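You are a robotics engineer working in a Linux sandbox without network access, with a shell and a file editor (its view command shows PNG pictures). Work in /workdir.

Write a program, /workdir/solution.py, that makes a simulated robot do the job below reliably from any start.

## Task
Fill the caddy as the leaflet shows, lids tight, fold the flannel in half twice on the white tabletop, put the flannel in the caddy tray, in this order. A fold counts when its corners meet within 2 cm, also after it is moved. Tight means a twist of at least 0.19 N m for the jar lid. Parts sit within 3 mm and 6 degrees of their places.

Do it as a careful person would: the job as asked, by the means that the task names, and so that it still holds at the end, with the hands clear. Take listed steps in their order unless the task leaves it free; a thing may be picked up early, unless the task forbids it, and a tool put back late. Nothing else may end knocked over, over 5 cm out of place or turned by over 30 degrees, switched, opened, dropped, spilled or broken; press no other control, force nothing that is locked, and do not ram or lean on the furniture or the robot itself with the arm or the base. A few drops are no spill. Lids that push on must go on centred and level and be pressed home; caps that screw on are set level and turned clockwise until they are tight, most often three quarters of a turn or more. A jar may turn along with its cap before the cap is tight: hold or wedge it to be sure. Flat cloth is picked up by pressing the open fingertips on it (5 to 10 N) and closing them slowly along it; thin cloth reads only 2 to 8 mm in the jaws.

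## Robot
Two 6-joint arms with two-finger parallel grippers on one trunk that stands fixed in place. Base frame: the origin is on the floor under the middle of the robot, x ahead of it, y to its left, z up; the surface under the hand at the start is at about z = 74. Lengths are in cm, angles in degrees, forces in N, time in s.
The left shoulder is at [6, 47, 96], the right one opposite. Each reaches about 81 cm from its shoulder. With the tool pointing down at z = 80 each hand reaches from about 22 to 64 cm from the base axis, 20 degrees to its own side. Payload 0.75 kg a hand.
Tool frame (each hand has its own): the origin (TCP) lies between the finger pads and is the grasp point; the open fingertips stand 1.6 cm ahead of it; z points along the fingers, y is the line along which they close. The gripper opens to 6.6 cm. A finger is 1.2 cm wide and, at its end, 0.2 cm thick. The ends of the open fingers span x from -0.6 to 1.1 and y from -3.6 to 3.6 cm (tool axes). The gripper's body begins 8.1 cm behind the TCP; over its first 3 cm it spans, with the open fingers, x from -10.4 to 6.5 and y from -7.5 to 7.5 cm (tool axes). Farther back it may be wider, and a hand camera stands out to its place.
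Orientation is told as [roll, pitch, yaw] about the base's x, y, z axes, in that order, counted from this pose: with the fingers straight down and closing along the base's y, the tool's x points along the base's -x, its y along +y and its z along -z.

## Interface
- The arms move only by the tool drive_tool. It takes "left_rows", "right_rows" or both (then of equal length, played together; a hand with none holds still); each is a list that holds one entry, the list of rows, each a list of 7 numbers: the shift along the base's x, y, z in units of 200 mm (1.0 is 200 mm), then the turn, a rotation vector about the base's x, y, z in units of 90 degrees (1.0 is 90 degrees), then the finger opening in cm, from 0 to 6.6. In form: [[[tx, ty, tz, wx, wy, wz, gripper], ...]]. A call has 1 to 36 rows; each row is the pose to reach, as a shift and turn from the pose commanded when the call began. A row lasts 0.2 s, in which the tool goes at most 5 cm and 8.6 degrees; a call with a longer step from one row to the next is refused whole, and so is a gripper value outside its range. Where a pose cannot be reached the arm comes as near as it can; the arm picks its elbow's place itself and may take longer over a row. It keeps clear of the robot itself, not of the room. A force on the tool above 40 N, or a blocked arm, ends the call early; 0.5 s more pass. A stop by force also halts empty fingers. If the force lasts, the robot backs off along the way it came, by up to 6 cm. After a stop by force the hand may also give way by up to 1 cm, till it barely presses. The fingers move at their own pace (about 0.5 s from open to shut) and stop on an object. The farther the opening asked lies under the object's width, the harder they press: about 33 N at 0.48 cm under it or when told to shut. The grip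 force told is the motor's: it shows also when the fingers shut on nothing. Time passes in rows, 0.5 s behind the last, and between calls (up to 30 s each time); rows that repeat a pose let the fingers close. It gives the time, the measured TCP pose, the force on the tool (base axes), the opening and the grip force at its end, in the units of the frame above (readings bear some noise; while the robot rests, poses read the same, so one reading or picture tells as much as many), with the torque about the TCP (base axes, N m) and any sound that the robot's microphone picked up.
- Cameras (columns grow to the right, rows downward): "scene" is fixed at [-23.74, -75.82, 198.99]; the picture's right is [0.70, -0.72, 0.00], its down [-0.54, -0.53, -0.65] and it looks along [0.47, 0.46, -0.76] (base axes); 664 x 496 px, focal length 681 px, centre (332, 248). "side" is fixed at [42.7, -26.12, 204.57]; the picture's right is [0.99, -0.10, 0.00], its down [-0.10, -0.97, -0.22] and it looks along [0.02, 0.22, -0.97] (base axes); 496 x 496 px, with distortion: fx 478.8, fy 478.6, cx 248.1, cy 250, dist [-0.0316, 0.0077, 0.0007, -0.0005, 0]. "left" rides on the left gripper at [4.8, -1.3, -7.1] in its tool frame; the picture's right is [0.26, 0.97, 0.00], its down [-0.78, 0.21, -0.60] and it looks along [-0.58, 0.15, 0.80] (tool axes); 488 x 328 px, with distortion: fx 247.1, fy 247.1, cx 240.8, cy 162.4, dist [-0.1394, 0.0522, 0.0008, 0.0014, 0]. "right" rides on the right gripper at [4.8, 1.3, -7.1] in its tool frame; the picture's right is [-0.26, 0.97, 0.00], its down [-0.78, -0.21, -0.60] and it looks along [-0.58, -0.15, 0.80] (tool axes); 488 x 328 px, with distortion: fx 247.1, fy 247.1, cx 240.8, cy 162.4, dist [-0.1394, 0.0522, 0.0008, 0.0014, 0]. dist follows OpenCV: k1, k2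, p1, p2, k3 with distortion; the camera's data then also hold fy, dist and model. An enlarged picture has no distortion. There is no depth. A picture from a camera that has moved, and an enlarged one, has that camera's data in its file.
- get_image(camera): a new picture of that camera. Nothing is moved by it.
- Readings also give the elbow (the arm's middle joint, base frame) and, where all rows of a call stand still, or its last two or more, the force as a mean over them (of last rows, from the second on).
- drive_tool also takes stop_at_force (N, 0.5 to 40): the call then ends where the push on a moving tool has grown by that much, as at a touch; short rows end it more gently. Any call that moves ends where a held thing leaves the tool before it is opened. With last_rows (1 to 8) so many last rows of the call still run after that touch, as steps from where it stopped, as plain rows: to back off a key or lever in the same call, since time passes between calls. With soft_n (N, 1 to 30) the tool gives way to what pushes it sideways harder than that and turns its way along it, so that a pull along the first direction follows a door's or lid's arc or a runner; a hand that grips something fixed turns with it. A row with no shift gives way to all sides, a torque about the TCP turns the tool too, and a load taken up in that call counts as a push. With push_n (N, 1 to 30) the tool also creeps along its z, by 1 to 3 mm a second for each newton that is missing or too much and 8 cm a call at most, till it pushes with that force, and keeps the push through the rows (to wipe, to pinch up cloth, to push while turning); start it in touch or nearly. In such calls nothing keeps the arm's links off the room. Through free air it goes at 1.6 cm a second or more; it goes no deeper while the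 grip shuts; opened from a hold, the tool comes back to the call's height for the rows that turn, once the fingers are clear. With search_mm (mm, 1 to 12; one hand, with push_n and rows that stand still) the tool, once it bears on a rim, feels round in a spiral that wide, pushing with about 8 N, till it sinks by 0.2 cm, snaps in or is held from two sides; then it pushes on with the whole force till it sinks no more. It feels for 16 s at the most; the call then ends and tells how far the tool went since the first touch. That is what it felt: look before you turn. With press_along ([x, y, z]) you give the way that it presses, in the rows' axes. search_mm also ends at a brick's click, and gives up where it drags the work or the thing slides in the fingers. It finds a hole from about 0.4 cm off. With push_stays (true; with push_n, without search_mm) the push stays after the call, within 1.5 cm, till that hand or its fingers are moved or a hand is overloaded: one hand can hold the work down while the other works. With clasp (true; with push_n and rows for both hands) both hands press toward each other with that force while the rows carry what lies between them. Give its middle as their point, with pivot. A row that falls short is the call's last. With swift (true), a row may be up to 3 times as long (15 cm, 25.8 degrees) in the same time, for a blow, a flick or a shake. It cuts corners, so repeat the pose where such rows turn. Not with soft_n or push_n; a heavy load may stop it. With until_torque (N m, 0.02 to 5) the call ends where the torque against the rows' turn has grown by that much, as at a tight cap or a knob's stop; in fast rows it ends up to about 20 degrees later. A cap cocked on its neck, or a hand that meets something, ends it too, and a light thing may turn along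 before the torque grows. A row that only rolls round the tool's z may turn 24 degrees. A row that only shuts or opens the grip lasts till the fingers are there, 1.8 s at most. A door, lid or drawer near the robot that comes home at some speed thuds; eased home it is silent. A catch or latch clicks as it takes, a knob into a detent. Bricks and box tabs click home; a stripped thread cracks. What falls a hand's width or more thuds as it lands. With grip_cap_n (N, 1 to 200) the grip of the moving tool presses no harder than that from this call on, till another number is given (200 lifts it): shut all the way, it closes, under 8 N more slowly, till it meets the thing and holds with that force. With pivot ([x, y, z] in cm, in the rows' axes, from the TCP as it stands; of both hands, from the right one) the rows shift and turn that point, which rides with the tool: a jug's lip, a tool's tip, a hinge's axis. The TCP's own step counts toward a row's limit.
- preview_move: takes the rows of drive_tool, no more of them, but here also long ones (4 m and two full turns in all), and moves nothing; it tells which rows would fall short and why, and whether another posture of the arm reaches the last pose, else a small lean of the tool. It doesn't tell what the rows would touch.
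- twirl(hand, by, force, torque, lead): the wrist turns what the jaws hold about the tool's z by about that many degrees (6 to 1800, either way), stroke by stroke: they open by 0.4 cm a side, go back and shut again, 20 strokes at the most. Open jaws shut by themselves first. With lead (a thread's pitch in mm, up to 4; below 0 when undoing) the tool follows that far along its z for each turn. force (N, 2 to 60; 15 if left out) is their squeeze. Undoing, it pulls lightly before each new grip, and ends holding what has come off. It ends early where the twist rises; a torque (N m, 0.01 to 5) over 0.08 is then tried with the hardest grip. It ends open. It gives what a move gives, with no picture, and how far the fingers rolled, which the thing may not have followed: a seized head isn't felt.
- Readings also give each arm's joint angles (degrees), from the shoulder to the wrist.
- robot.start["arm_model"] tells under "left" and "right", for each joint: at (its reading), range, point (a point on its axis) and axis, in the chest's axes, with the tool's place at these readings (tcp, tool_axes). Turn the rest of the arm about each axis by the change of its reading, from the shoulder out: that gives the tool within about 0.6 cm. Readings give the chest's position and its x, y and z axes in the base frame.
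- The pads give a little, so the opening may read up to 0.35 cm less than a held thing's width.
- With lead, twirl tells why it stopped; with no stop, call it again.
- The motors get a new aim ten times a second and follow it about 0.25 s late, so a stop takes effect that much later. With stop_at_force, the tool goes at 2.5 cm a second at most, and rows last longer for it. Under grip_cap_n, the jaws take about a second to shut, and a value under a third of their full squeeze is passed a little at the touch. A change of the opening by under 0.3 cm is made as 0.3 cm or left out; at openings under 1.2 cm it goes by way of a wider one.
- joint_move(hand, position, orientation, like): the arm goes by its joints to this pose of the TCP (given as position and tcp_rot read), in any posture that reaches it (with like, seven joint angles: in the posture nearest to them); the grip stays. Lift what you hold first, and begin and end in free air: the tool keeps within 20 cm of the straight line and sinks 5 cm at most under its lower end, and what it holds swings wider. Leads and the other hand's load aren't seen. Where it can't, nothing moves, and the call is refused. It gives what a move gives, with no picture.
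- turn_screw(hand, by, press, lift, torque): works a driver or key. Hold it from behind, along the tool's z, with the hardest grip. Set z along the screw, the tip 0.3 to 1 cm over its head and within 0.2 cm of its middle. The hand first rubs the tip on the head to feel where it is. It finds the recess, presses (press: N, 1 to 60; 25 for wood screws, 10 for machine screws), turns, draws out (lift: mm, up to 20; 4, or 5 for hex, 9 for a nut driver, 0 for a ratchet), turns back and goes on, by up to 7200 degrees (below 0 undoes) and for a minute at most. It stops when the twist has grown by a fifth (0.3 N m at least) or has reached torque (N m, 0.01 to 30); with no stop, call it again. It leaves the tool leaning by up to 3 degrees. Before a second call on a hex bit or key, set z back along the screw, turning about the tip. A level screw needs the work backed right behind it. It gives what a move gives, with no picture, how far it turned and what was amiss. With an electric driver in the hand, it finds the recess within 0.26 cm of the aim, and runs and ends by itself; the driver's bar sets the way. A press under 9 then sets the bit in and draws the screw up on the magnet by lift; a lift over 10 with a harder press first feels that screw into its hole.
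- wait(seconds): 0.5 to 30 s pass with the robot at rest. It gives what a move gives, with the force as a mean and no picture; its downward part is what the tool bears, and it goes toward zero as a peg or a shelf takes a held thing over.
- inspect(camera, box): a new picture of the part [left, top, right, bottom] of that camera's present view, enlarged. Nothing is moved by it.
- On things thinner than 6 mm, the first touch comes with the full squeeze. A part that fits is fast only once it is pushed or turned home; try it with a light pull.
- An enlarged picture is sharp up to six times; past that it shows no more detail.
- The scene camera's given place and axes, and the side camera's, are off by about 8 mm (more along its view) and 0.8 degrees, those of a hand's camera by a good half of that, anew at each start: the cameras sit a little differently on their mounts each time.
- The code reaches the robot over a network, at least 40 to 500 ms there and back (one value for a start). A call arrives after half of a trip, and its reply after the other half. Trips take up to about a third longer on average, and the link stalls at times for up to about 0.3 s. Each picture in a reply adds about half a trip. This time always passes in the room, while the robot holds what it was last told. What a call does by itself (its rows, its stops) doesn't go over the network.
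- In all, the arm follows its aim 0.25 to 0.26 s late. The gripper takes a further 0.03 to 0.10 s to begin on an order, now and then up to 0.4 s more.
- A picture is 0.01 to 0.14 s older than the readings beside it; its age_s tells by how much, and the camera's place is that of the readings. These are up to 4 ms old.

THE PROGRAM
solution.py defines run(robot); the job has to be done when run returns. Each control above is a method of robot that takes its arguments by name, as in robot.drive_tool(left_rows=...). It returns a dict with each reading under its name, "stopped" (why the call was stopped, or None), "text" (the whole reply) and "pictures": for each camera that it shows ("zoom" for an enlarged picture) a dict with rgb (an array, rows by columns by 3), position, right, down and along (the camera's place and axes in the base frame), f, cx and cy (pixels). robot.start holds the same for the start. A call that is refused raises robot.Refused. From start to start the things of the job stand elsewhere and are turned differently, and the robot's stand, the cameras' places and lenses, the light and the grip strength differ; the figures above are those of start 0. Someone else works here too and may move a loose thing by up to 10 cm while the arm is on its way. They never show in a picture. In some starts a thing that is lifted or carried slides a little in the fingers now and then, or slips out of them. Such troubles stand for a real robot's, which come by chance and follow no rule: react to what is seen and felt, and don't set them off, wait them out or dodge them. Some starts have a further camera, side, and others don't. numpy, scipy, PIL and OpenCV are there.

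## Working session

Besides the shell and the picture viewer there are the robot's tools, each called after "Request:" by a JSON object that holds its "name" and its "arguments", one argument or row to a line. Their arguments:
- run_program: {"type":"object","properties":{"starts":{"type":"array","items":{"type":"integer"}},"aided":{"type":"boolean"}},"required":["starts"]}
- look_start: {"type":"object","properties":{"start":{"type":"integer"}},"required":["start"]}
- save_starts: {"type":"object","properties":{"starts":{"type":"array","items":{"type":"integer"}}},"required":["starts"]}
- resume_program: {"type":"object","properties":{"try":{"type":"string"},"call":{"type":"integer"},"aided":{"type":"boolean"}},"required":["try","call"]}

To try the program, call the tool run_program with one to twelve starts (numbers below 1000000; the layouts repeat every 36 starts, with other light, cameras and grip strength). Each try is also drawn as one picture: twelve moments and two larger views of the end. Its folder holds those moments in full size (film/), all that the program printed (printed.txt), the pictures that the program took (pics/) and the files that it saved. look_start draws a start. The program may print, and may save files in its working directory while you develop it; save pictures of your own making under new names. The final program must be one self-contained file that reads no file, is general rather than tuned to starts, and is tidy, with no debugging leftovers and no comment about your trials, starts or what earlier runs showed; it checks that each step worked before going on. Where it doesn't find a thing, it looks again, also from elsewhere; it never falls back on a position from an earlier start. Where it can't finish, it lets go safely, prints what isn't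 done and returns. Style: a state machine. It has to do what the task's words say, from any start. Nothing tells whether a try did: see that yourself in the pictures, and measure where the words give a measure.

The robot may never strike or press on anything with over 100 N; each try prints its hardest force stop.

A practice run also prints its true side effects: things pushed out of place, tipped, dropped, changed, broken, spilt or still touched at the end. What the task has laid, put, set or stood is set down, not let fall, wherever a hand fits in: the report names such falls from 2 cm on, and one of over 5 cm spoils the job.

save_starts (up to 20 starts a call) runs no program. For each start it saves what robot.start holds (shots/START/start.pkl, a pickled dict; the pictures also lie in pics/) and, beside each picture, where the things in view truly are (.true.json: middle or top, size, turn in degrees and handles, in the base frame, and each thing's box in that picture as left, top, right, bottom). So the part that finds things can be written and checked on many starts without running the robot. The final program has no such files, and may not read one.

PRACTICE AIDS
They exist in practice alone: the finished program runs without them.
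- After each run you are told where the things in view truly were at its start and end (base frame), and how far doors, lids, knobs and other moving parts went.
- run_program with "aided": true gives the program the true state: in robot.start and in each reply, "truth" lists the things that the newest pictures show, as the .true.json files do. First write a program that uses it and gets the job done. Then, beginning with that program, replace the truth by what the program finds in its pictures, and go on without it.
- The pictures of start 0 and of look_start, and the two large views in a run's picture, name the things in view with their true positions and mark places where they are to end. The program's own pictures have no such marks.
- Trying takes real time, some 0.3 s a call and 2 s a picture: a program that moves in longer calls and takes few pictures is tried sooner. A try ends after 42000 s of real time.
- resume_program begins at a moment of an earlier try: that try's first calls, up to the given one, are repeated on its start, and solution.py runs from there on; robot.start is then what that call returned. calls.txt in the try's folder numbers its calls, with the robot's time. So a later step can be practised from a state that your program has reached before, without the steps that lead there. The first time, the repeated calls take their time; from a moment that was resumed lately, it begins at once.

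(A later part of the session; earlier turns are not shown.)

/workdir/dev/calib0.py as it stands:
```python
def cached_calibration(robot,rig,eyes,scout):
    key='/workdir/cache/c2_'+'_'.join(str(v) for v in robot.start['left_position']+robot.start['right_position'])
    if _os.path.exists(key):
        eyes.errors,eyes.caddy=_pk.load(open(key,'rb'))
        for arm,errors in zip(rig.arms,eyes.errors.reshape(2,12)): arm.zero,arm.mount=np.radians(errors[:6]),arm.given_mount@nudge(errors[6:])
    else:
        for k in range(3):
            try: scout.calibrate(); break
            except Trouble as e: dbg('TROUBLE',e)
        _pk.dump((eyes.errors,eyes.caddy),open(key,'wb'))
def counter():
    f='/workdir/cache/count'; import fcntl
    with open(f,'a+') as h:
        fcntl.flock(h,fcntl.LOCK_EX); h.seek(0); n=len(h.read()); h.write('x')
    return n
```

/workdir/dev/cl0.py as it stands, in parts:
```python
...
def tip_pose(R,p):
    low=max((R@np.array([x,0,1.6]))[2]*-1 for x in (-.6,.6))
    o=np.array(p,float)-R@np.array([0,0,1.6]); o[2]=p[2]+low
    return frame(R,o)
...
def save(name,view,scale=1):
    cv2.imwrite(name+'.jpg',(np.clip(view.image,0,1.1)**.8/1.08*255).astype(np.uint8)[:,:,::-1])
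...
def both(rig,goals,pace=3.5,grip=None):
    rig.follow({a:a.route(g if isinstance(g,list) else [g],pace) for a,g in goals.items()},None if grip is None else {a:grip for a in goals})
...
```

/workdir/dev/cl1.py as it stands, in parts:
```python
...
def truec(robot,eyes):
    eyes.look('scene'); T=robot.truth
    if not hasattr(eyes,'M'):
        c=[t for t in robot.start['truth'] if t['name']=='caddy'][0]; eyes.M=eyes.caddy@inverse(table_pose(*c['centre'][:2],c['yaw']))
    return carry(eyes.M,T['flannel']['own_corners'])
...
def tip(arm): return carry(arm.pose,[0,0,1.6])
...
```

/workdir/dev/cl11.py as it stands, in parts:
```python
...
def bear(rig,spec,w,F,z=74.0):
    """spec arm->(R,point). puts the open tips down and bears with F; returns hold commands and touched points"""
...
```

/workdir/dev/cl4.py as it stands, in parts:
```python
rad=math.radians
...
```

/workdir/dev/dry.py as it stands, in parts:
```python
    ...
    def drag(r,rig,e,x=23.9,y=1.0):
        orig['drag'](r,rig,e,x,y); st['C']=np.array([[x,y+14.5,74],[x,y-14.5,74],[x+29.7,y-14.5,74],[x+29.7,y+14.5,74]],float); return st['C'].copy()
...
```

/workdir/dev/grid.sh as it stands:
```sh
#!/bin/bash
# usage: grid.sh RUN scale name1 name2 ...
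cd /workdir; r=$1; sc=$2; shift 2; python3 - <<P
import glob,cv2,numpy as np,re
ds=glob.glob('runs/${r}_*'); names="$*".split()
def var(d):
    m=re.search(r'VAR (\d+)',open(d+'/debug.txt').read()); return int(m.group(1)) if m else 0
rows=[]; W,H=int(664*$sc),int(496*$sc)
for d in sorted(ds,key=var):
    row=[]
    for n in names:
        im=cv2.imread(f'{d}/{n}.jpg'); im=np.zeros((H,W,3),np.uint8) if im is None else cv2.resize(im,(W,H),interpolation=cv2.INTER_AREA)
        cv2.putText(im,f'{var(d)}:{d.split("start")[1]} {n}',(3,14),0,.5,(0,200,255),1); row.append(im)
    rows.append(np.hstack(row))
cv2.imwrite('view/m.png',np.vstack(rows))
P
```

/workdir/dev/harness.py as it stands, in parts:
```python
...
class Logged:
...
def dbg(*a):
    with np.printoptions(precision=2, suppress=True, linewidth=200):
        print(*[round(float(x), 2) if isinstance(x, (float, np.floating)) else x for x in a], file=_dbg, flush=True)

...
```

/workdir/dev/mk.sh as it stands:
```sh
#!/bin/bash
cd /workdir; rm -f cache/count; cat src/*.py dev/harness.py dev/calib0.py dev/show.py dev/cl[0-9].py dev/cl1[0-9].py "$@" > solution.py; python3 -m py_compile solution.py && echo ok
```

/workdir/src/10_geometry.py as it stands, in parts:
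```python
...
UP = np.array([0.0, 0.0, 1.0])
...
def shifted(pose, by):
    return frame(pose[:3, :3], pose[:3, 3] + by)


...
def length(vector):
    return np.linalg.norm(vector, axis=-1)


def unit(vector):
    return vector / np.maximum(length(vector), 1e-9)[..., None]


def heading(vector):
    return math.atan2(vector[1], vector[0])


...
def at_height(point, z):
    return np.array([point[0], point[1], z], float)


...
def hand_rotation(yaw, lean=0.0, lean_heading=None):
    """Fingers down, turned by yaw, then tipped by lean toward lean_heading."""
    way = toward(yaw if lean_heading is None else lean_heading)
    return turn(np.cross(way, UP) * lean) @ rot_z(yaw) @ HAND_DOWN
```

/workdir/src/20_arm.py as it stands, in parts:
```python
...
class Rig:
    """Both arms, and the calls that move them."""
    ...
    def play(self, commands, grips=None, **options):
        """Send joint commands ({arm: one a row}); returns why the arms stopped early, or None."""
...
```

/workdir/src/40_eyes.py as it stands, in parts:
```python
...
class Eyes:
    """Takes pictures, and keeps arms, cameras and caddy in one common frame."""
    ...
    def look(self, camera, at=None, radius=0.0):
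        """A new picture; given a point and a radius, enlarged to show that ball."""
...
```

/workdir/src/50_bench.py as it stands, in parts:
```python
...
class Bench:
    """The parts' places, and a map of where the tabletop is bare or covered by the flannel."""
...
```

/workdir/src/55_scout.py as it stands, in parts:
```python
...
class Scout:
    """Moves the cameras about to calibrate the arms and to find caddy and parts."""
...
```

```bash
cd /workdir && for d in runs/059_*; do echo $d; grep -A4 -E 'VAR|GAP1|FOLD2|STOP|CRASH' $d/debug.txt | cut -c1-220 | uniq; done; dev/grid.sh 059 0.4 t4
```

```text
runs/059_start105
VAR 1 {'sl': 13.2, 'sr': 2.5, 'xend': 30}
GAP1 z0.21/-0.01 l0.20 r0.22 [-3.5  2.   1.8 -1.5] [-11.4 -12.7 -13.4 -13.6] [[0.8, -0.6], [-0.6, -0.6]]
FOLD2 Sl0.31 r0.87 [ 2.4  2.1 -1.3 -2.5] 
  hang z[ 3.6 -0.1  4.3] y[-5.4 -0.5 -4.7] [25, 'taut'] -5.3/-7.6 -0.3/-0.6 -3.1/-8.5 s9.30 
  hang z[3.5 0.  4.6] y[-7.7 -0.1 -9.2] [25, 'arc'] -2.8/-10.0 2.0/0.4 -2.7/-10.9 s12.20 
  hang z[ 2.1 -1.2  2.9] y[-8.6 -0.1 -9.7] [0, 'drag'] -4.7/-9.8 0.2/-0.0 -4.9/-10.9 s11.99 END -4.5/-9.8 0.3/0.1 -4.6/-10.8 s11.91
runs/059_start141
VAR 2 {'sl': 11.8, 'xend': 30}
GAP1 z0.12/0.04 l0.22 r0.24 [-3.1  3.   2.1 -1.3] [-11.3 -12.6 -13.6 -13.8] [[0.8, -0.5], [-1.0, -0.8]]
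FOLD2 Sl0.35 r0.99 [ 2.5  1.9 -1.5 -1.7] 
  hang z[ 2.8 -0.1  4.5] y[-5.7  0.2 -5.5] [25, 'arc'] -2.9/-6.5 0.6/-0.2 -3.0/-6.2 s7.22 
  hang z[ 2.6 -0.2  4. ] y[-6.6  0.3 -6.3] [0, 'drag'] -2.4/-5.6 0.5/0.1 -2.9/-6.1 s7.08 
  hang z[ 2.1 -0.3  3.7] y[-5.8  0.5 -6. ] [25, 'taut'] -2.7/-6.1 0.4/0.4 -3.2/-6.8 s8.06 END -2.7/-6.0 0.4/0.4 -3.2/-6.7 s7.97
runs/059_start177
VAR 5 {'sl': 13.2, 'sr': 2.5, 'xend': 30}
GAP1 z0.11/-0.02 l0.21 r0.21 [-3.7  2.1  2.  -1.4] [-11.4 -13.4 -13.4 -13.7] [[0.8, -0.8], [-1.4, -0.9]]
FOLD2 Sl0.29 r0.90 [ 2.2  1.9 -1.9 -2.5] 
  hang z[ 3.4 -0.1  5. ] y[-6.3 -0.5 -7.8] [25, 'arc'] -4.0/-6.9 -0.0/-0.7 -3.9/-7.9 s8.83 
  hang z[3.1 0.  4.7] y[-6.5 -0.4 -8.4] [0, 'drag'] -2.8/-10.1 0.3/-0.3 -2.8/-11.4 s11.74 
  hang z[ 2.7 -0.1  4.2] y[-7.6 -0.2 -9.7] [25, 'taut'] -3.3/-10.8 -0.4/-0.6 -4.0/-12.7 s13.33 END -3.2/-10.8 -0.4/-0.7 -4.2/-12.7 s13.39
runs/059_start213
VAR 3 {'sl': 13.2, 'sr': 2.5, 'xend': 30}
GAP1 z0.29/-0.04 l0.19 r0.19 [-1.8  1.8  2.2 -1.4] [-13.7 -13.5 -13.4 -13.5] [[0.8, 0.1], [0.8, 0.1]]
FOLD2 Sl0.36 r0.41 [ 4.1  2.  -1.5 -1.5] 
  hang z[ 2.9 -0.1  0.5] y[-2.2  0.3 -0.6] [0, 'drag'] -3.0/-2.8 0.5/-0.5 0.3/-1.1 s4.19 
  hang z[2.7 0.  0.7] y[-2.4  0.2 -0.5] [25, 'taut'] -3.6/-2.9 0.2/-0.0 -0.0/-0.9 s4.78 
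  hang z[ 3.  -0.1  0.8] y[-2.9 -0.  -1.4] [25, 'arc'] -2.8/-3.1 0.7/-0.4 0.2/-1.5 s4.42 END -2.8/-3.1 0.7/-0.4 0.2/-1.5 s4.42
runs/059_start249
VAR 0 {'sl': 11.8, 'xend': 30}
GAP1 z-0.14/0.04 l0.19 r0.22 [-3.2  2.8  1.7 -1.8] [-11.3 -12.8 -13.4 -13.5] [[0.7, -0.5], [0.1, -0.3]]
FOLD2 l0.34 r0.88 [ 1.8  1.7 -1.6 -1.8] 
  hang z[ 1.9 -0.1  3.3] y[-3.   0.2 -4.3] [0, 'drag'] -2.5/-3.0 0.1/0.3 -2.9/-4.6 s5.77 
  hang z[ 1.8 -0.3  3.2] y[-3.3  1.2 -4.1] [25, 'taut'] -2.3/-3.3 0.3/1.2 -2.8/-4.2 s6.25 
  hang z[ 1.6 -0.3  3. ] y[-3.4  1.9 -3.7] [25, 'arc'] -2.2/-3.5 0.5/1.6 -2.9/-4.0 s6.57 END -2.3/-3.5 0.4/1.6 -3.0/-4.0 s6.58
runs/059_start33
VAR 4 {'sl': 11.8, 'xend': 30}
GAP1 z0.09/0.02 l0.20 r0.20 [-1.4  2.1  1.9 -1.8] [-13.7 -13.6 -13.6 -13.5] [[0.6, -0.0], [0.4, -0.0]]
FOLD2 SSl0.35 r0.29 [ 1.6  1.7 -1.6 -1.4] 
  hang z[ 0.1  0.1 -0.1] y[-0.7 -0.8 -1. ] [25, 'taut'] -0.6/-1.0 2.5/-2.6 2.6/-2.6 s3.68 
  hang z[0.3 0.4 0.3] y[-0.7 -1.2 -1.2] [25, 'arc'] -0.8/-0.8 0.5/-1.7 0.7/-1.8 s1.93 
  hang z[0.5 0.4 0.3] y[-0.8 -1.3 -1.2] [0, 'drag'] -1.1/-0.9 0.4/-2.0 0.6/-2.0 s2.09 END -1.1/-1.0 0.5/-2.1 0.8/-2.1 s2.25
```

View /workdir/view/m.png

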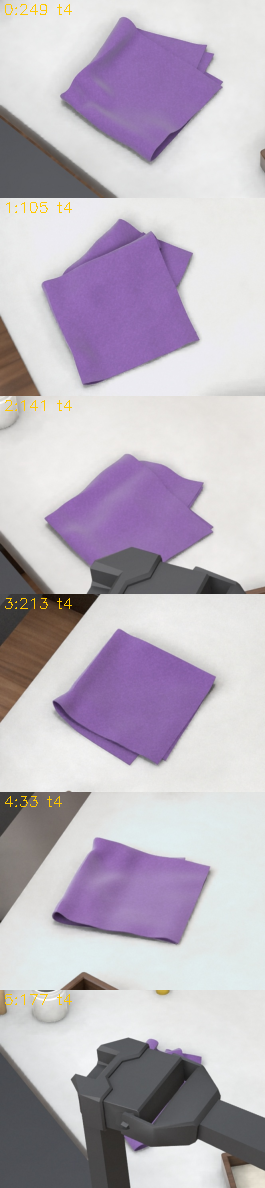

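```bash
cd /workdir && dev/grid.sh 059 0.5 f3
```

```text
(no output)
```

View /workdir/view/m.png

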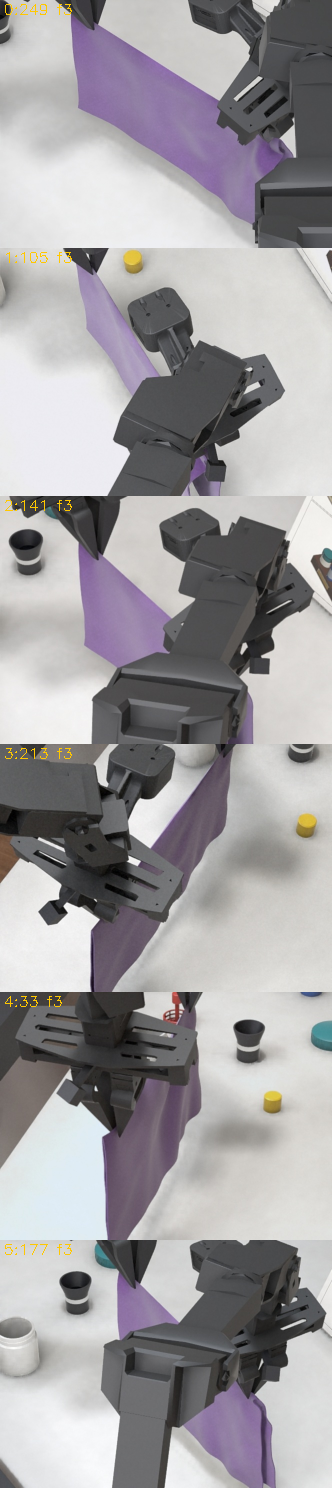

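```bash
cd /workdir && cat > dev/exp44.py <<'E'
def main(robot):
    robot=Logged(robot); n=counter(); rig=Rig(robot); eyes=Eyes(rig); bench=Bench(eyes); cached_calibration(robot,rig,eyes,Scout(rig,eyes,bench)); dbg('VAR',n)
    L,A=rig.left,rig.right; C=drag(robot,rig,eyes,27); lean=rad(14); both(rig,{k:shifted(k.pose,6*UP) for k in rig.arms}); along=unit(at_height(C[3]+C[0]-C[2]-C[1],0))
    e={L:(C[3]+C[0])/2-3.3*along,A:(C[2]+C[1])/2+3.3*along}; RS={L:hand_rotation(heading(-along),lean),A:hand_rotation(heading(along),lean)}
    both(rig,{k:[tip_pose(RS[k],e[k]+10*UP)] for k in e}); fw=np.cross(along,UP); w=4.0
    dbg('SIDES',length(C-np.roll(C,1,0)).round(1))
    hold,a=bear(rig,{k:(RS[k],e[k]) for k in e},w,9); i=0
    for x0,x1 in ((4,4),(4,3),(3,2),(2,1.3),(1.3,.6),(.6,0)):
        seq=np.repeat(np.linspace(x0,x1,max(2,int(round((x0-x1)/.33))+1))[1:],2); s=rig.play({k:[hold[k]]*len(seq) for k in hold},{k:seq for k in hold})
        D=truec(robot,eyes); v=eyes.look('right',tip(A)+.5*UP,4); save('p%d'%i,v); i+=1
        dbg('ST',x1,'S' if s else '','%.2f %.2f'%(L.width,A.width),((D-C)@fw)[[2,1,0,3]].round(1),'tipR',(tip(A)-a[A]).round(2),'F',A.force.round(0))
E
dev/mk.sh dev/exp44.py; sed -n 1,60p src/40_eyes.py; cat dev/grid.sh
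```

```text
ok
# ---------------------------------------------------------------- cameras and calibration

# Sections of a finger from its tip backward: z, lowest and highest x, thickness along y (tool axes).
FINGER = np.array([(1.6, -0.6, 0.62, 0.25), (-3.2, -1.0, 1.65, 2.4), (-4.3, -1.5, 2.2, 3.4), (-6.4, -1.5, 2.2, 4.2)])


def finger_points(width):
    """Corners of the fingers' convex pieces, in the tool frame."""
    return [np.array([(x, side * (width / 2 + y), z) for z, low, high, thick in FINGER[k:k + 2]
                      for x in (low, high) for y in (0, thick)])
            for side in (-1, 1) for k in range(len(FINGER) - 1)]


Sighting = namedtuple("Sighting", "camera q relative weight")


class Eyes:
    """Takes pictures, and keeps arms, cameras and caddy in one common frame."""

    ARM_SPREAD = np.array([1.2, 0.5, 0.5, 2.5, 2.5, 2.5, 0.35, 0.35, 0.4, 0.35, 0.35, 0.35])

    def __init__(self, rig):
        self.rig = rig
        pictures = rig.robot.start["pictures"]
        self.arms = {arm.side: arm for arm in rig.arms}
        self.lenses = {name: View(picture, given_pose(picture), np.ones(3)) for name, picture in pictures.items()}
        self.white = {name: white_of(picture["rgb"]) for name, picture in pictures.items()}
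        self.fixed = {name: given_pose(pictures[name]) for name in pictures if name not in self.arms}
        self.errors = np.zeros(24)
        self.sightings = []
        self.caddy = None

    def camera_pose(self, camera):
        arm = self.arms.get(camera)
        return arm.pose @ arm.mount if arm else self.fixed[camera]

    def look(self, camera, at=None, radius=0.0):
        """A new picture; given a point and a radius, enlarged to show that ball."""
        box = None if at is None else self.box(camera, at, radius)
        if box:
            picture = self.rig.robot.inspect(camera=camera, box=box)["pictures"]["zoom"]
        else:
            picture = self.rig.robot.get_image(camera=camera)["pictures"][camera]
        arm = self.arms.get(camera)
        if arm:
            arm.q = arm.kin.backward(given_pose(picture) @ inverse(arm.given_mount))
        view = View(picture, self.camera_pose(camera), self.white[camera])
        if arm:
            for finger in finger_points(arm.width):
                view.hide(carry(arm.pose, finger))
        return view

    def box(self, camera, at, radius):
        lens = self.lenses[camera]
        local = carry(inverse(self.camera_pose(camera)), at)
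        half = max(lens.focal[0] * radius / max(local[2], 1.0), lens.size[1] / 12)
        if half > 0.45 * lens.size[1]:
            return None
        middle = np.clip(lens.image_of(local), half, lens.size - half)
        return [int(v) for v in (*(middle - half), *(middle + half))]
#!/bin/bash
# usage: grid.sh RUN scale name1 name2 ...
cd /workdir; r=$1; sc=$2; shift 2; python3 - <<P
import glob,cv2,numpy as np,re
ds=glob.glob('runs/${r}_*'); names="$*".split()
def var(d):
    m=re.search(r'VAR (\d+)',open(d+'/debug.txt').read()); return int(m.group(1)) if m else 0
rows=[]; W,H=int(664*$sc),int(496*$sc)
for d in sorted(ds,key=var):
    row=[]
    for n in names:
        im=cv2.imread(f'{d}/{n}.jpg'); im=np.zeros((H,W,3),np.uint8) if im is None else cv2.resize(im,(W,H),interpolation=cv2.INTER_AREA)
        cv2.putText(im,f'{var(d)}:{d.split("start")[1]} {n}',(3,14),0,.5,(0,200,255),1); row.append(im)
    rows.append(np.hstack(row))
cv2.imwrite('view/m.png',np.vstack(rows))
P
```

Request:
{"name": "run_program", "arguments": {
  "starts": [105,141,213],
  "aided": true
}}

```text
start 105: the program ran to its end; ended at 34 s after 30 calls; force stops 0; side effects: flannel is still touched; picture: runs/060_start105/film.png
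truly, at the start (base frame, cm): caddy middle [46.9, -31.1, 75.5], turned 70.0 degrees; soaking jar middle [32.6, 27.9, 76.8], turned -9.0 degrees; ring sieve middle [32.9, 40.0, 76.3], turned 20.0 degrees; silver wash bottle middle [48.6, 54.3, 78.5], turned 135.0 degrees; eye loupe middle [44.2, 34.2, 76.2], turned -122.0 degrees; ring brush middle [26.3, 32.2, 78.5], turned -59.0 degrees; jar lid middle [54.0, 41.6, 74.7], turned 42.0 degrees; bottle cap middle [50.0, 23.3, 75.0], turned -127.0 degrees; flannel middle [47.0, 6.3, 74.2], its own corners [[30.8, 19.1, 74.1], [33.6, -9.3, 74.3], [63.2, -6.6, 74.1], [60.5, 21.9, 74.1]], 97% lying open; white tabletop top [56.2, 7.5, 74.0], turned -90.0 degrees; caddy tray top [42.6, -29.5, 74.8], turned 70.0 degrees
truly, at the end (base frame, cm): caddy middle [46.9, -31.1, 75.5], turned 70.0 degrees; soaking jar middle [32.6, 27.9, 76.8], turned -9.0 degrees; ring sieve middle [32.9, 40.0, 76.3], turned 20.0 degrees; silver wash bottle middle [48.6, 54.3, 78.5], turned 135.0 degrees; eye loupe middle [44.2, 34.2, 76.2], turned -122.0 degrees; ring brush middle [26.3, 32.2, 78.5], turned -59.0 degrees; jar lid middle [54.0, 41.6, 74.7], turned 42.0 degrees; bottle cap middle [50.0, 23.3, 75.0], turned -127.0 degrees; flannel middle [42.3, 1.3, 74.2], its own corners [[29.0, 15.9, 74.1], [29.4, -13.8, 74.3], [55.6, -13.4, 74.1], [55.1, 16.5, 74.1]], 89% lying open; white tabletop top [56.2, 7.5, 74.0], turned -90.0 degrees; caddy tray top [42.6, -29.5, 74.8], turned 70.0 degrees; leaflet middle [77.1, -5.0, 87.3], turned -91.0 degrees

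start 141: the program ran to its end; ended at 44 s after 32 calls; force stops 0; side effects: flannel is still touched; picture: runs/060_start141/film.png
truly, at the start (base frame, cm): caddy middle [46.9, -31.1, 75.5], turned 70.0 degrees; soaking jar middle [32.6, 27.9, 76.8], turned -9.0 degrees; ring sieve middle [32.9, 40.0, 76.3], turned 20.0 degrees; silver wash bottle middle [48.6, 54.3, 78.5], turned 135.0 degrees; eye loupe middle [44.2, 34.2, 76.2], turned -122.0 degrees; ring brush middle [26.3, 32.2, 78.5], turned -59.0 degrees; jar lid middle [54.0, 41.6, 74.7], turned 42.0 degrees; bottle cap middle [50.0, 23.3, 75.0], turned -127.0 degrees; flannel middle [47.0, 6.3, 74.2], its own corners [[30.8, 19.1, 74.1], [33.6, -9.3, 74.3], [63.2, -6.6, 74.1], [60.5, 21.9, 74.1]], 97% lying open; white tabletop top [56.2, 7.5, 74.0], turned -90.0 degrees; caddy tray top [42.6, -29.5, 74.8], turned 70.0 degrees
truly, at the end (base frame, cm): caddy middle [46.9, -31.1, 75.5], turned 70.0 degrees; soaking jar middle [32.6, 27.9, 76.8], turned -9.0 degrees; ring sieve middle [32.9, 40.0, 76.3], turned 20.0 degrees; silver wash bottle middle [48.6, 54.3, 78.5], turned 135.0 degrees; eye loupe middle [44.2, 34.2, 76.2], turned -122.0 degrees; ring brush middle [26.3, 32.2, 78.5], turned -59.0 degrees; jar lid middle [54.0, 41.6, 74.7], turned 42.0 degrees; bottle cap middle [50.0, 23.3, 75.0], turned -127.0 degrees; flannel middle [42.1, 0.9, 74.3], its own corners [[29.1, 15.7, 74.1], [30.1, -14.0, 74.3], [53.7, -14.3, 74.1], [55.4, 15.5, 74.1]], 87% lying open; white tabletop top [56.2, 7.5, 74.0], turned -90.0 degrees; caddy tray top [42.6, -29.5, 74.8], turned 70.0 degrees; leaflet middle [77.1, -5.0, 87.3], turned -91.0 degrees

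start 213: the program ran to its end; ended at 39 s after 32 calls; force stops 0; side effects: flannel is still touched; picture: runs/060_start213/film.png
truly, at the start (base frame, cm): caddy middle [46.9, -31.0, 75.5], turned 70.0 degrees; soaking jar middle [32.6, 28.0, 76.8], turned -9.0 degrees; ring sieve middle [32.9, 40.0, 76.3], turned 20.0 degrees; silver wash bottle middle [48.6, 54.4, 78.5], turned 135.0 degrees; eye loupe middle [44.2, 34.2, 76.2], turned -122.0 degrees; ring brush middle [26.3, 32.2, 78.5], turned -59.0 degrees; jar lid middle [54.0, 41.6, 74.7], turned 42.0 degrees; bottle cap middle [50.0, 23.3, 75.0], turned -127.0 degrees; flannel middle [47.0, 6.3, 74.2], its own corners [[30.8, 19.1, 74.1], [33.7, -9.3, 74.3], [63.2, -6.6, 74.1], [60.5, 21.9, 74.1]], 97% lying open; white tabletop top [56.2, 7.5, 74.0], turned -90.0 degrees; caddy tray top [42.6, -29.5, 74.8], turned 70.0 degrees
truly, at the end (base frame, cm): caddy middle [46.9, -31.0, 75.5], turned 70.0 degrees; soaking jar middle [32.6, 28.0, 76.8], turned -9.0 degrees; ring sieve middle [32.9, 40.0, 76.3], turned 20.0 degrees; silver wash bottle middle [48.6, 54.4, 78.5], turned 135.0 degrees; eye loupe middle [44.2, 34.2, 76.2], turned -122.0 degrees; ring brush middle [26.3, 32.2, 78.5], turned -59.0 degrees; jar lid middle [54.0, 41.6, 74.7], turned 42.0 degrees; bottle cap middle [50.0, 23.3, 75.0], turned -127.0 degrees; flannel middle [42.1, 1.6, 74.2], its own corners [[28.8, 16.4, 74.1], [29.2, -13.5, 74.3], [55.6, -13.1, 74.1], [55.0, 16.8, 74.1]], 89% lying open; white tabletop top [56.2, 7.5, 74.0], turned -90.0 degrees; caddy tray top [42.6, -29.5, 74.8], turned 70.0 degrees; leaflet middle [77.1, -4.9, 87.3], turned -91.0 degrees
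```

```bash
cd /workdir && for d in runs/060_*; do echo $d; grep -E 'VAR|SIDES|ST |CRASH' $d/debug.txt | cut -c1-220; done; dev/grid.sh 060 0.42 p0 p1 p2 p3 p4 p5
```

```text
runs/060_start105
VAR 1
SIDES [29.8 29.1 29.7 29.9]
ST 4  3.98 3.98 [0.  0.6 0.2 0. ] tipR [0.25 0.52 0.23] F [1. 2. 8.]
ST 3  2.86 3.02 [-0.1  1.1  0.7 -0.5] tipR [0.22 0.47 0.23] F [1. 1. 9.]
ST 2  1.99 1.82 [-0.6  1.6  1.2 -1. ] tipR [0.26 0.42 0.2 ] F [0. 1. 9.]
ST 1.3  1.15 1.18 [-1.   1.8  1.6 -1.4] tipR [0.18 0.34 0.2 ] F [ 1.  2. 10.]
ST 0.6  0.64 0.62 [-1.5  2.1  1.8 -1.7] tipR [0.21 0.29 0.2 ] F [-0.  0.  9.]
ST 0  0.20 0.20 [-1.4  2.1  1.9 -1.8] tipR [0.19 0.29 0.21] F [3. 4. 9.]
runs/060_start141
VAR 2
SIDES [29.7 29.2 29.7 29.9]
ST 4  3.92 4.03 [0.  0.4 0.6 0.1] tipR [0.42 0.55 0.18] F [1. 1. 8.]
ST 3  2.90 2.99 [-0.2  1.   0.8 -0.4] tipR [0.46 0.42 0.19] F [1. 2. 8.]
ST 2  1.94 2.00 [-0.9  2.1  1.1 -1. ] tipR [0.46 0.38 0.18] F [2. 2. 8.]
ST 1.3  1.23 1.34 [-1.3  2.6  1.5 -1.3] tipR [0.45 0.32 0.18] F [4. 4. 9.]
ST 0.6  0.46 0.55 [-3.4  2.8  1.7 -1.5] tipR [0.44 0.25 0.17] F [3. 4. 8.]
ST 0  0.22 0.22 [-3.3  2.8  1.8 -1.6] tipR [0.4  0.24 0.18] F [3. 4. 7.]
runs/060_start213
VAR 0
SIDES [29.8 29.1 29.7 29.9]
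ST 4  3.96 3.98 [-0.1  0.2  0.3 -0. ] tipR [0.06 0.3  0.2 ] F [ 3.  3. 10.]
ST 3  2.86 2.81 [-0.5  0.7  0.6 -0.6] tipR [0.03 0.21 0.21] F [ 3.  4. 11.]
ST 2  1.87 1.99 [-0.9  1.2  1.  -1.2] tipR [0.04 0.19 0.21] F [ 1.  1. 13.]
ST 1.3  1.15 1.18 [-1.2  1.5  1.4 -1.6] tipR [0.03 0.19 0.21] F [-3. -1. 12.]
ST 0.6 S 0.55 0.55 [-1.5  1.9  1.6 -1.7] tipR [0.14 0.19 0.22] F [-6. -5. 14.]
ST 0  0.19 0.19 [-1.4  1.9  1.7 -1.9] tipR [0.15 0.18 0.22] F [2. 3. 4.]
```

View /workdir/view/m.png

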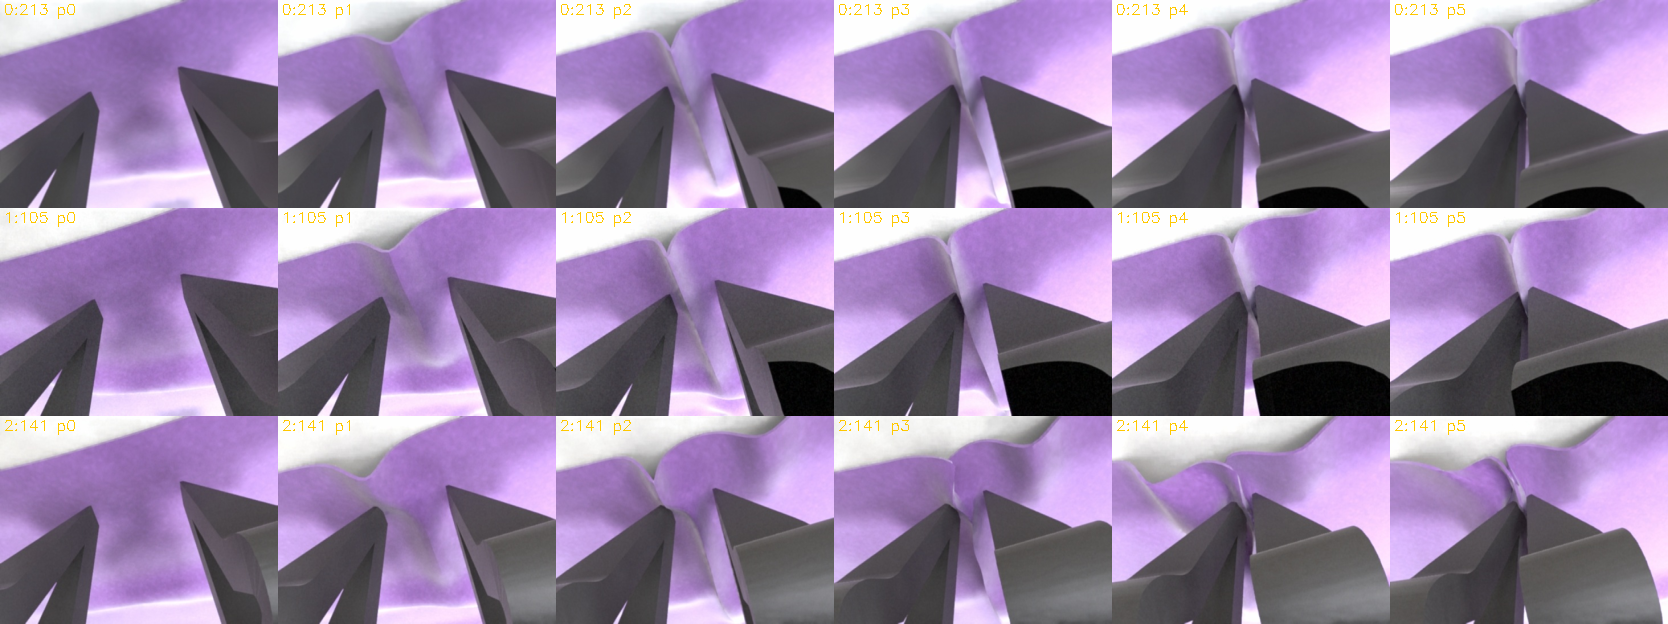

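```bash
cd /workdir
cat src/30_view.py src/50_bench.py
```

```text
# ---------------------------------------------------------------- pictures

# Ranges of log(red/green), log(blue/green) and brightness, with the tabletop as white.
ANY = (-9.0, 9.0)
MATERIALS = {
    "walnut": ((0.14, 0.65), (-0.60, -0.04), (0.08, 0.58)),
    "light": ((-0.15, 0.17), (-0.35, 0.15), (0.26, 9.0)),
    "felt": ((-0.15, 0.13), (-0.35, 0.15), ANY),
    "table": ((-0.14, 0.14), (-0.18, 0.16), (0.36, 9.0)),
    "white": ((-0.12, 0.12), (-0.12, 0.14), (0.50, 9.0)),
    "grey": ((-0.14, 0.14), (-0.16, 0.16), (0.18, 0.95)),
    "shade": ((-0.14, 0.14), (-0.16, 0.16), (0.20, 9.0)),
    "black": ((-0.30, 0.25), (-0.30, 0.35), (-9.0, 0.27)),
    "teal": ((-9.0, -0.13), (-0.22, 0.30), ANY),
    "deep teal": ((-9.0, -0.40), (-0.22, 0.30), ANY),
    "blue": ((-9.0, 0.06), (0.12, 9.0), ANY),
    "deep blue": ((-9.0, -0.18), (0.38, 9.0), ANY),
    "red": ((0.55, 9.0), (-0.30, 0.25), ANY),
    "yellow": ((-0.05, 0.42), (-9.0, -0.27), (0.33, 9.0)),
    "deep yellow": ((-0.05, 0.55), (-9.0, -0.80), (0.25, 9.0)),
    "beech": ((0.10, 0.40), (-0.78, -0.24), (0.42, 9.0)),
    "purple": ((0.14, 0.80), (0.22, 1.10), ANY),
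}


def given_pose(picture):
    u, _, v = np.linalg.svd(np.stack([picture["right"], picture["down"], picture["along"]], 1))
    return frame(u @ v, picture["position"])


def sample(image, uv):
    """Bilinear lookup at pixel coordinates of any shape; zero outside the picture."""
    flat = np.asarray(uv, np.float32).reshape(-1, 2)
    grid = np.resize(flat, (len(flat) // 1024 + 1, 1024, 2)) if len(flat) else np.zeros((1, 1, 2), np.float32)
    values = cv2.remap(image, grid[..., 0], grid[..., 1], cv2.INTER_LINEAR)
    return values.reshape(-1, *image.shape[2:])[:len(flat)].reshape(uv.shape[:-1] + image.shape[2:])


def white_of(rgb):
    """The colour of the tabletop: the common colour among the bright, unclipped pixels."""
    pixels = cv2.GaussianBlur(rgb.astype(np.float32), (0, 0), 1.5)[::3, ::3].reshape(-1, 3)
    pixels = pixels[(pixels.max(1) < 245) & (pixels.min(1) > 10)]
    pixels = pixels[pixels.min(1) >= np.percentile(pixels.min(1), 88)]
    blueness = pixels[:, 2] / pixels[:, 0]
    return np.median((pixels / pixels[:, 1:2])[blueness >= np.percentile(blueness, 40)], axis=0)


class View:
    """A white-balanced picture with its camera's lens and pose."""

    def __init__(self, picture, pose, white):
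        self.pose = pose
        self.focal = np.array([picture["f"], picture.get("fy", picture["f"])])
        self.centre = np.array([picture["cx"], picture["cy"]]) - 0.5
        self.dist = np.array(picture.get("dist", np.zeros(5)), float)
        image = cv2.GaussianBlur(picture["rgb"].astype(np.float32), (0, 0), 0.7) / white.astype(np.float32)
        self.image = image / max(float(np.percentile(image[..., 1], 92)), 100.0)
        self.size = np.array(image.shape[1::-1])
        logs = np.log(cv2.GaussianBlur(self.image, (0, 0), 0.7) + 0.03)
        self.features = (logs[..., 0] - logs[..., 1], logs[..., 2] - logs[..., 1], self.image[..., 1])
        self.clear = np.ones(image.shape[:2], np.float32)
        self.maps = {}

    @property
    def eye(self):
        return self.pose[:3, 3]

    def material(self, name):
        """For each pixel, how well (0 to 1) its colour fits the material."""
        if name not in self.maps:
            fit = np.ones_like(self.clear)
            for feature, (low, high) in zip(self.features, MATERIALS[name]):
                fit *= np.clip(np.minimum(feature - low, high - feature) / 0.08 + 0.5, 0, 1)
            if name == "shade":
                fit *= np.clip(self.dimness() / 0.1 - 1.0, 0, 1)
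            self.maps[name] = fit
        return self.maps[name]

    def dimness(self):
        """By what share each pixel is darker than the tabletop around it."""
        span = int(np.clip(7.0 * self.focal[0] / max(self.eye[2] - TABLE_Z, 5.0), 15, 250))
        green = self.image[..., 1]
        return 1 - green / (cv2.morphologyEx(green, cv2.MORPH_CLOSE, np.ones((span, span), np.uint8)) + 1e-3)

    def image_of(self, local):
        """Pixel coordinates of points given in the camera's own frame."""
        flat = local[..., :2] / np.maximum(local[..., 2:], 0.3)
        if self.dist.any():
            k1, k2, p1, p2, _ = self.dist
            x, y = flat[..., 0], flat[..., 1]
            r2 = np.minimum(x * x + y * y, 2.5)
            radial = 1 + r2 * (k1 + r2 * k2)
            flat = np.stack([x * radial + 2 * p1 * x * y + p2 * (r2 + 2 * x * x),
                             y * radial + p1 * (r2 + 2 * y * y) + 2 * p2 * x * y], -1)
        return flat * self.focal + self.centre

    def project(self, points):
        return self.image_of(carry(inverse(self.pose), points))

    def rays(self, uv):
        """Unit directions, in the base frame, through pixels."""
        flat = ((np.asarray(uv, float) - self.centre) / self.focal).reshape(-1, 1, 2)
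        if self.dist.any() and len(flat):
            flat = cv2.undistortPoints(flat, np.eye(3), self.dist)
        flat = flat.reshape(*np.shape(uv)[:-1], 2)
        return unit(np.concatenate([flat, np.ones_like(flat[..., :1])], -1) @ self.pose[:3, :3].T)

    def on_level(self, uv, z):
        rays = self.rays(uv)
        return self.eye + rays * ((z - self.eye[2]) / np.minimum(rays[..., 2:], -1e-3))

    def hide(self, points, margin=2):
        """Rule out the pixels covered by the convex hull of the points."""
        local = carry(inverse(self.pose), points)
        local = local[local[:, 2] > 0.5]
        if len(local) > 2:
            corners = local[cv2.convexHull((local[:, :2] / local[:, 2:]).astype(np.float32), returnPoints=False)[:, 0]]
            border = np.linspace(corners, np.roll(corners, -1, axis=0), 8, axis=1).reshape(-1, 3)
            outline = np.round(np.clip(self.image_of(border), -3000, 3000)).astype(np.int32)
            cv2.fillPoly(self.clear, [outline], 0)
            cv2.polylines(self.clear, [outline], True, 0, 2 * margin)


# Points on a model's edges, the way each edge runs and faces, and the materials on its two sides.
Edges = namedtuple("Edges", "points along outward inner outer")
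Matches = namedtuple("Matches", "view points targets normals expected")


def edge_pixels(view, pose, edges):
    """Where the edges lie in the picture, and their normals there."""
    uv, ahead, aside = (view.project(carry(pose, edges.points + step))
                        for step in (0, 0.02 * edges.along, 0.02 * edges.outward))
    normals = unit(ahead - uv)[:, ::-1] * [1, -1]
    return uv, normals * np.sign(((aside - uv) * normals).sum(1, keepdims=True))


def side_fit(view, names, others, uv):
    """How well the pixels fit each edge's material; for a background, how badly the other side's."""
    fit = np.ones(uv.shape[:-1], np.float32)
    for name, other in set(zip(names, others)):
        rows = (names == name) & (others == other)
        if name:
            fit[rows] = sample(view.material(name), uv[rows])
        elif other not in ("white", "grey"):
            fit[rows] = 1 - sample(view.material(other), uv[rows])
    return fit * sample(view.clear, uv)


def match_edges(view, pose, edges, reach):
    """Search across each edge, up to reach pixels, for the change between its two materials."""
    uv, normals = edge_pixels(view, pose, edges)
    offsets = np.arange(-reach - 3, reach + 3.1, 0.5)
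    line = uv[:, None] + offsets[:, None] * normals[:, None]
    colours = sample(view.image, line)
    change = length(colours[:, 8:-4] - colours[:, 4:-8])
    fit = (side_fit(view, edges.inner, edges.outer, line[:, :-12])
           * side_fit(view, edges.outer, edges.inner, line[:, 12:]))
    brighter = 1 * (edges.inner == "white") - 1 * (edges.outer == "white")
    fit *= (colours[:, 4:-8, 1] - colours[:, 8:-4, 1]) * brighter[:, None] >= 0
    offsets = offsets[6:-6]
    peaks = np.zeros(change.shape, bool)
    peaks[:, 1:-1] = (change[:, 1:-1] >= change[:, :-2]) & (change[:, 1:-1] > change[:, 2:])
    strength = change * fit * peaks
    score = (np.minimum(strength, 0.15) + 0.1 * strength) * np.exp(-0.5 * (offsets / reach) ** 2)
    rows, best = np.arange(len(uv)), np.clip(score.argmax(1), 1, len(offsets) - 2)
    a, b, c = (change[rows, best + k] for k in (-1, 0, 1))
    found = offsets[best] + 0.5 * np.clip(0.5 * (a - c) / np.minimum(a - 2 * b + c, -1e-6), -1, 1)
    visible = sample(view.clear, line[:, len(line[0]) // 2 + np.array([-6, 6])]).min(1) > 0.9
    good = (strength[rows, best] > 0.035) & visible
    return Matches(view, edges.points[good], (uv + found[:, None] * normals)[good], normals[good],
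                   int(visible.sum()))


def misses(matches, pose):
    """Distances, in pixels, from the model's edges to those found."""
    return ((matches.view.project(carry(pose, matches.points)) - matches.targets) * matches.normals).sum(1)


def best_shift(view, pose, edges, reach):
    """The shift in pixels, up to reach, at which the edges fit the picture best."""
    uv, normals = edge_pixels(view, pose, edges)
    steps = np.linspace(-reach, reach, 31)
    shifts = np.stack(np.meshgrid(steps, steps), -1).reshape(-1, 2)
    gap = max(3.0, reach / 10)
    inner = side_fit(view, edges.inner, edges.outer, (uv - gap * normals)[:, None] + shifts)
    outer = side_fit(view, edges.outer, edges.inner, (uv + gap * normals)[:, None] + shifts)
    step = length(np.subtract(*(sample(view.image, (uv + side * gap * normals)[:, None] + shifts) for side in (-1, 1))))
    return shifts[(inner * outer * np.minimum(step, 0.25)).sum(0).argmax()]


Fit = namedtuple("Fit", "pose values spread information support count")


def fit_model(views, edges_of, pose_of, spread, reaches=(8, 5, 3, 2), values=None):
    """Fit a model's edges to pictures.

    pose_of(values) is the model's pose; each value is zero give or take its
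    spread. support is the share of the edges in sight that were found in place.
    """
    spread = np.asarray(spread, float)
    values = np.zeros(len(spread)) if values is None else np.array(values, float)
    for reach in reaches:
        pose = pose_of(values)
        found = [match_edges(view, pose, edges_of(view, pose), reach) for view in views]
        width = max(0.6, reach / 4)
        for _ in range(4):
            miss, *moved = (np.concatenate([misses(m, pose_of(values + step)) for m in found])
                            for step in np.vstack([0 * spread, 1e-3 * np.eye(len(spread))]))
            slopes = (np.array(moved) - miss).T / 1e-3
            weights = 1 / (1 + (miss / width) ** 2) / (1.0 + width) ** 2
            information = slopes.T @ (slopes * weights[:, None])
            total = information + np.diag(spread ** -2.0)
            values = values - np.linalg.solve(total, slopes.T @ (weights * miss) + values / spread ** 2)
    count = int((np.abs(miss) < 1.2).sum())
    return Fit(pose_of(values), values, np.sqrt(np.diag(np.linalg.inv(total))), information,
               count / max(1, sum(m.expected for m in found)), count)
# ---------------------------------------------------------------- what stands where

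# Where each part's foot belongs, in the caddy's frame.
SEATS = {part: np.array([*HOLES[hole][:2], HOLE_FLOOR + rise]) for part, hole, rise in (
    (JAR, "jar", 0.0), (SIEVE, "jar", 0.4), (LID, "jar", 4.5), (BOTTLE, "bottle", 0.0),
    (CAP, "bottle", 7.7), (LOUPE, "loupe", 0.0), (BRUSH, "brush", 0.0))}

# The gripper's body and its camera as boxes (tool axes): lowest x, highest x, half width, front z.
HAND_BOXES = ((-10.4, 6.5, 7.5, -8.1), (2.5, 6.8, 3.7, -6.0))
HAND_CORNERS = np.array([(x, side * y, z) for x, y, z in ((-10.4, 4, -8.1), (6.8, 4, -6), (-3, 7.5, -8.1),
                                                         (3, 7.5, -8.1), (0, 4, 1.6)) for side in (-1, 1)])
PLATFORM_EDGE, PLATFORM_TOP = 17.5, 84.0


def hand_gap(points, width):
    """How far the hand, open that wide, stays from points given in its own frame."""
    x, y, z = points[:, 0], np.abs(points[:, 1]), points[:, 2]
    low, high, thick = (np.interp(-z, -FINGER[:, 0], FINGER[:, k]) for k in (1, 2, 3))
    boxes = ((low, high, width / 2 + thick, FINGER[0, 0]), *HAND_BOXES)
    return min(np.max([a - x, x - b, y - half, z - front], axis=0).min(initial=9.0) for a, b, half, front in boxes)


class Bench:
    """The parts' places, and a map of where the tabletop is bare or covered by the flannel."""

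    STEP = 0.4

    def __init__(self, eyes):
        self.eyes = eyes
        self.loose = {}
        self.seated = []
        self.grid = table_grid(self.STEP)
        self.bare = np.zeros(self.grid.shape[:2], bool)
        self.cloth = np.zeros(self.grid.shape[:2], bool)
        self.sharpness = np.zeros(self.grid.shape[:2])
        self.far = np.array([58.0, 62.0])

    def seat(self, part):
        return carry(self.eyes.caddy, SEATS[part])

    def standing(self, but=()):
        """Each known part with the place of its foot."""
        places = {**self.loose, **{part: self.seat(part) for part in self.seated}}
        return {part: place for part, place in places.items() if part not in but}

    def hide_parts(self, view, but=()):
        for part, place in self.standing(but).items():
            view.hide(part.outline + place)

    def obstacles(self, but=(), caddy=True):
        rim = with_height(rectangle(CADDY_HALF, 30)[0], CADDY_TOP if caddy else -9.0)
        return np.vstack([carry(self.eyes.caddy, rim)]
                         + [part.skin + place for part, place in self.standing(but).items()])

    def room_gap(self, pose):
        """How far the hand stays inside the space above the things, and clear of the robot's platform."""
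        x, y, z = carry(pose, HAND_CORNERS).T
        return min((self.far[0] + 0.3 * (z - TABLE_Z) - x).min() + 1.0, (self.far[1] - y).min() + 1.0,
                   np.maximum(x - PLATFORM_EDGE, z - PLATFORM_TOP).min())

    def chart(self, view):
        """Enter what a picture shows of the tabletop, where it shows it best."""
        uv = view.project(self.grid)
        sight = self.grid - view.eye
        sharpness = ((sample(view.clear, uv) > 0.99) * (unit(sight) @ view.pose[:3, 2] > 0.6)
                     * np.abs(sight[..., 2]) / length(sight) ** 2)
        better = sharpness > self.sharpness
        self.bare[better] = sample(view.material("table"), uv)[better] > 0.5
        self.cloth[better] = sample(view.material("purple"), uv)[better] > 0.5
        self.sharpness[better] = sharpness[better]

    def detect(self, view, part):
        """The best fit of a loose, upright part anywhere in the picture, or None."""
        fits = []
        for place in [p for p in colour_blobs(view, part)
                      if self.may_stand_at(p) and angle_between(view.eye - p, UP) < 52][:5]:
            fit = fit_standing(view, part, at_height(place, TABLE_Z), 1.0 + part.top / 5)
            if convinces(fit, part) and self.may_stand_at(fit.pose[:3, 3]):
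                fits.append(fit)
        return max(fits, key=merit, default=None)

    def may_stand_at(self, place):
        in_caddy = np.all(np.abs(carry(inverse(self.eyes.caddy), place)[:2]) < CADDY_HALF)
        return 18.0 < place[0] < 72.0 and -45.0 < place[1] < 68.0 and not in_caddy

    def put(self, part, place):
        self.loose[part] = at_height(place, TABLE_Z)
        self.far = np.maximum(self.far, place[:2] + [part.radius + 2.0, 8.0])

    def free_spots(self, part):
        """Places where the part could stand within both hands' reach, the handiest first."""
        size = 2 * math.ceil((part.radius + 0.6) / self.STEP) + 1
        disc = cv2.getStructuringElement(cv2.MORPH_ELLIPSE, (size, size))
        bare = cv2.morphologyEx(self.bare.astype(np.uint8), cv2.MORPH_CLOSE, np.ones((3, 3), np.uint8))
        on_bare, on_top = (cv2.erode(mask, disc)[::3, ::3] > 0 for mask in (bare, bare | self.cloth))
        spots = self.grid[::3, ::3]
        reach = np.max([length((spots - arm.kin.shoulder)[..., :2]) for arm in self.eyes.rig.arms], axis=0)
        cost = np.maximum(reach, 54.0) + 0.05 * reach + 12.0 * ~on_bare + np.maximum(26.0 - spots[..., 0], 0)
        for other, place in self.standing([part]).items():
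            cost += 3.0 * np.maximum(5.0 + other.radius + part.radius / 2 - length((spots - place)[..., :2]), 0)
        off_caddy = (np.abs(carry(inverse(self.eyes.caddy), spots)[..., :2]) - CADDY_HALF).max(-1)
        usable = on_top & (reach < 64.0) & (off_caddy > part.radius + 2.5)
        return spots[usable][np.argsort(cost[usable])]
```

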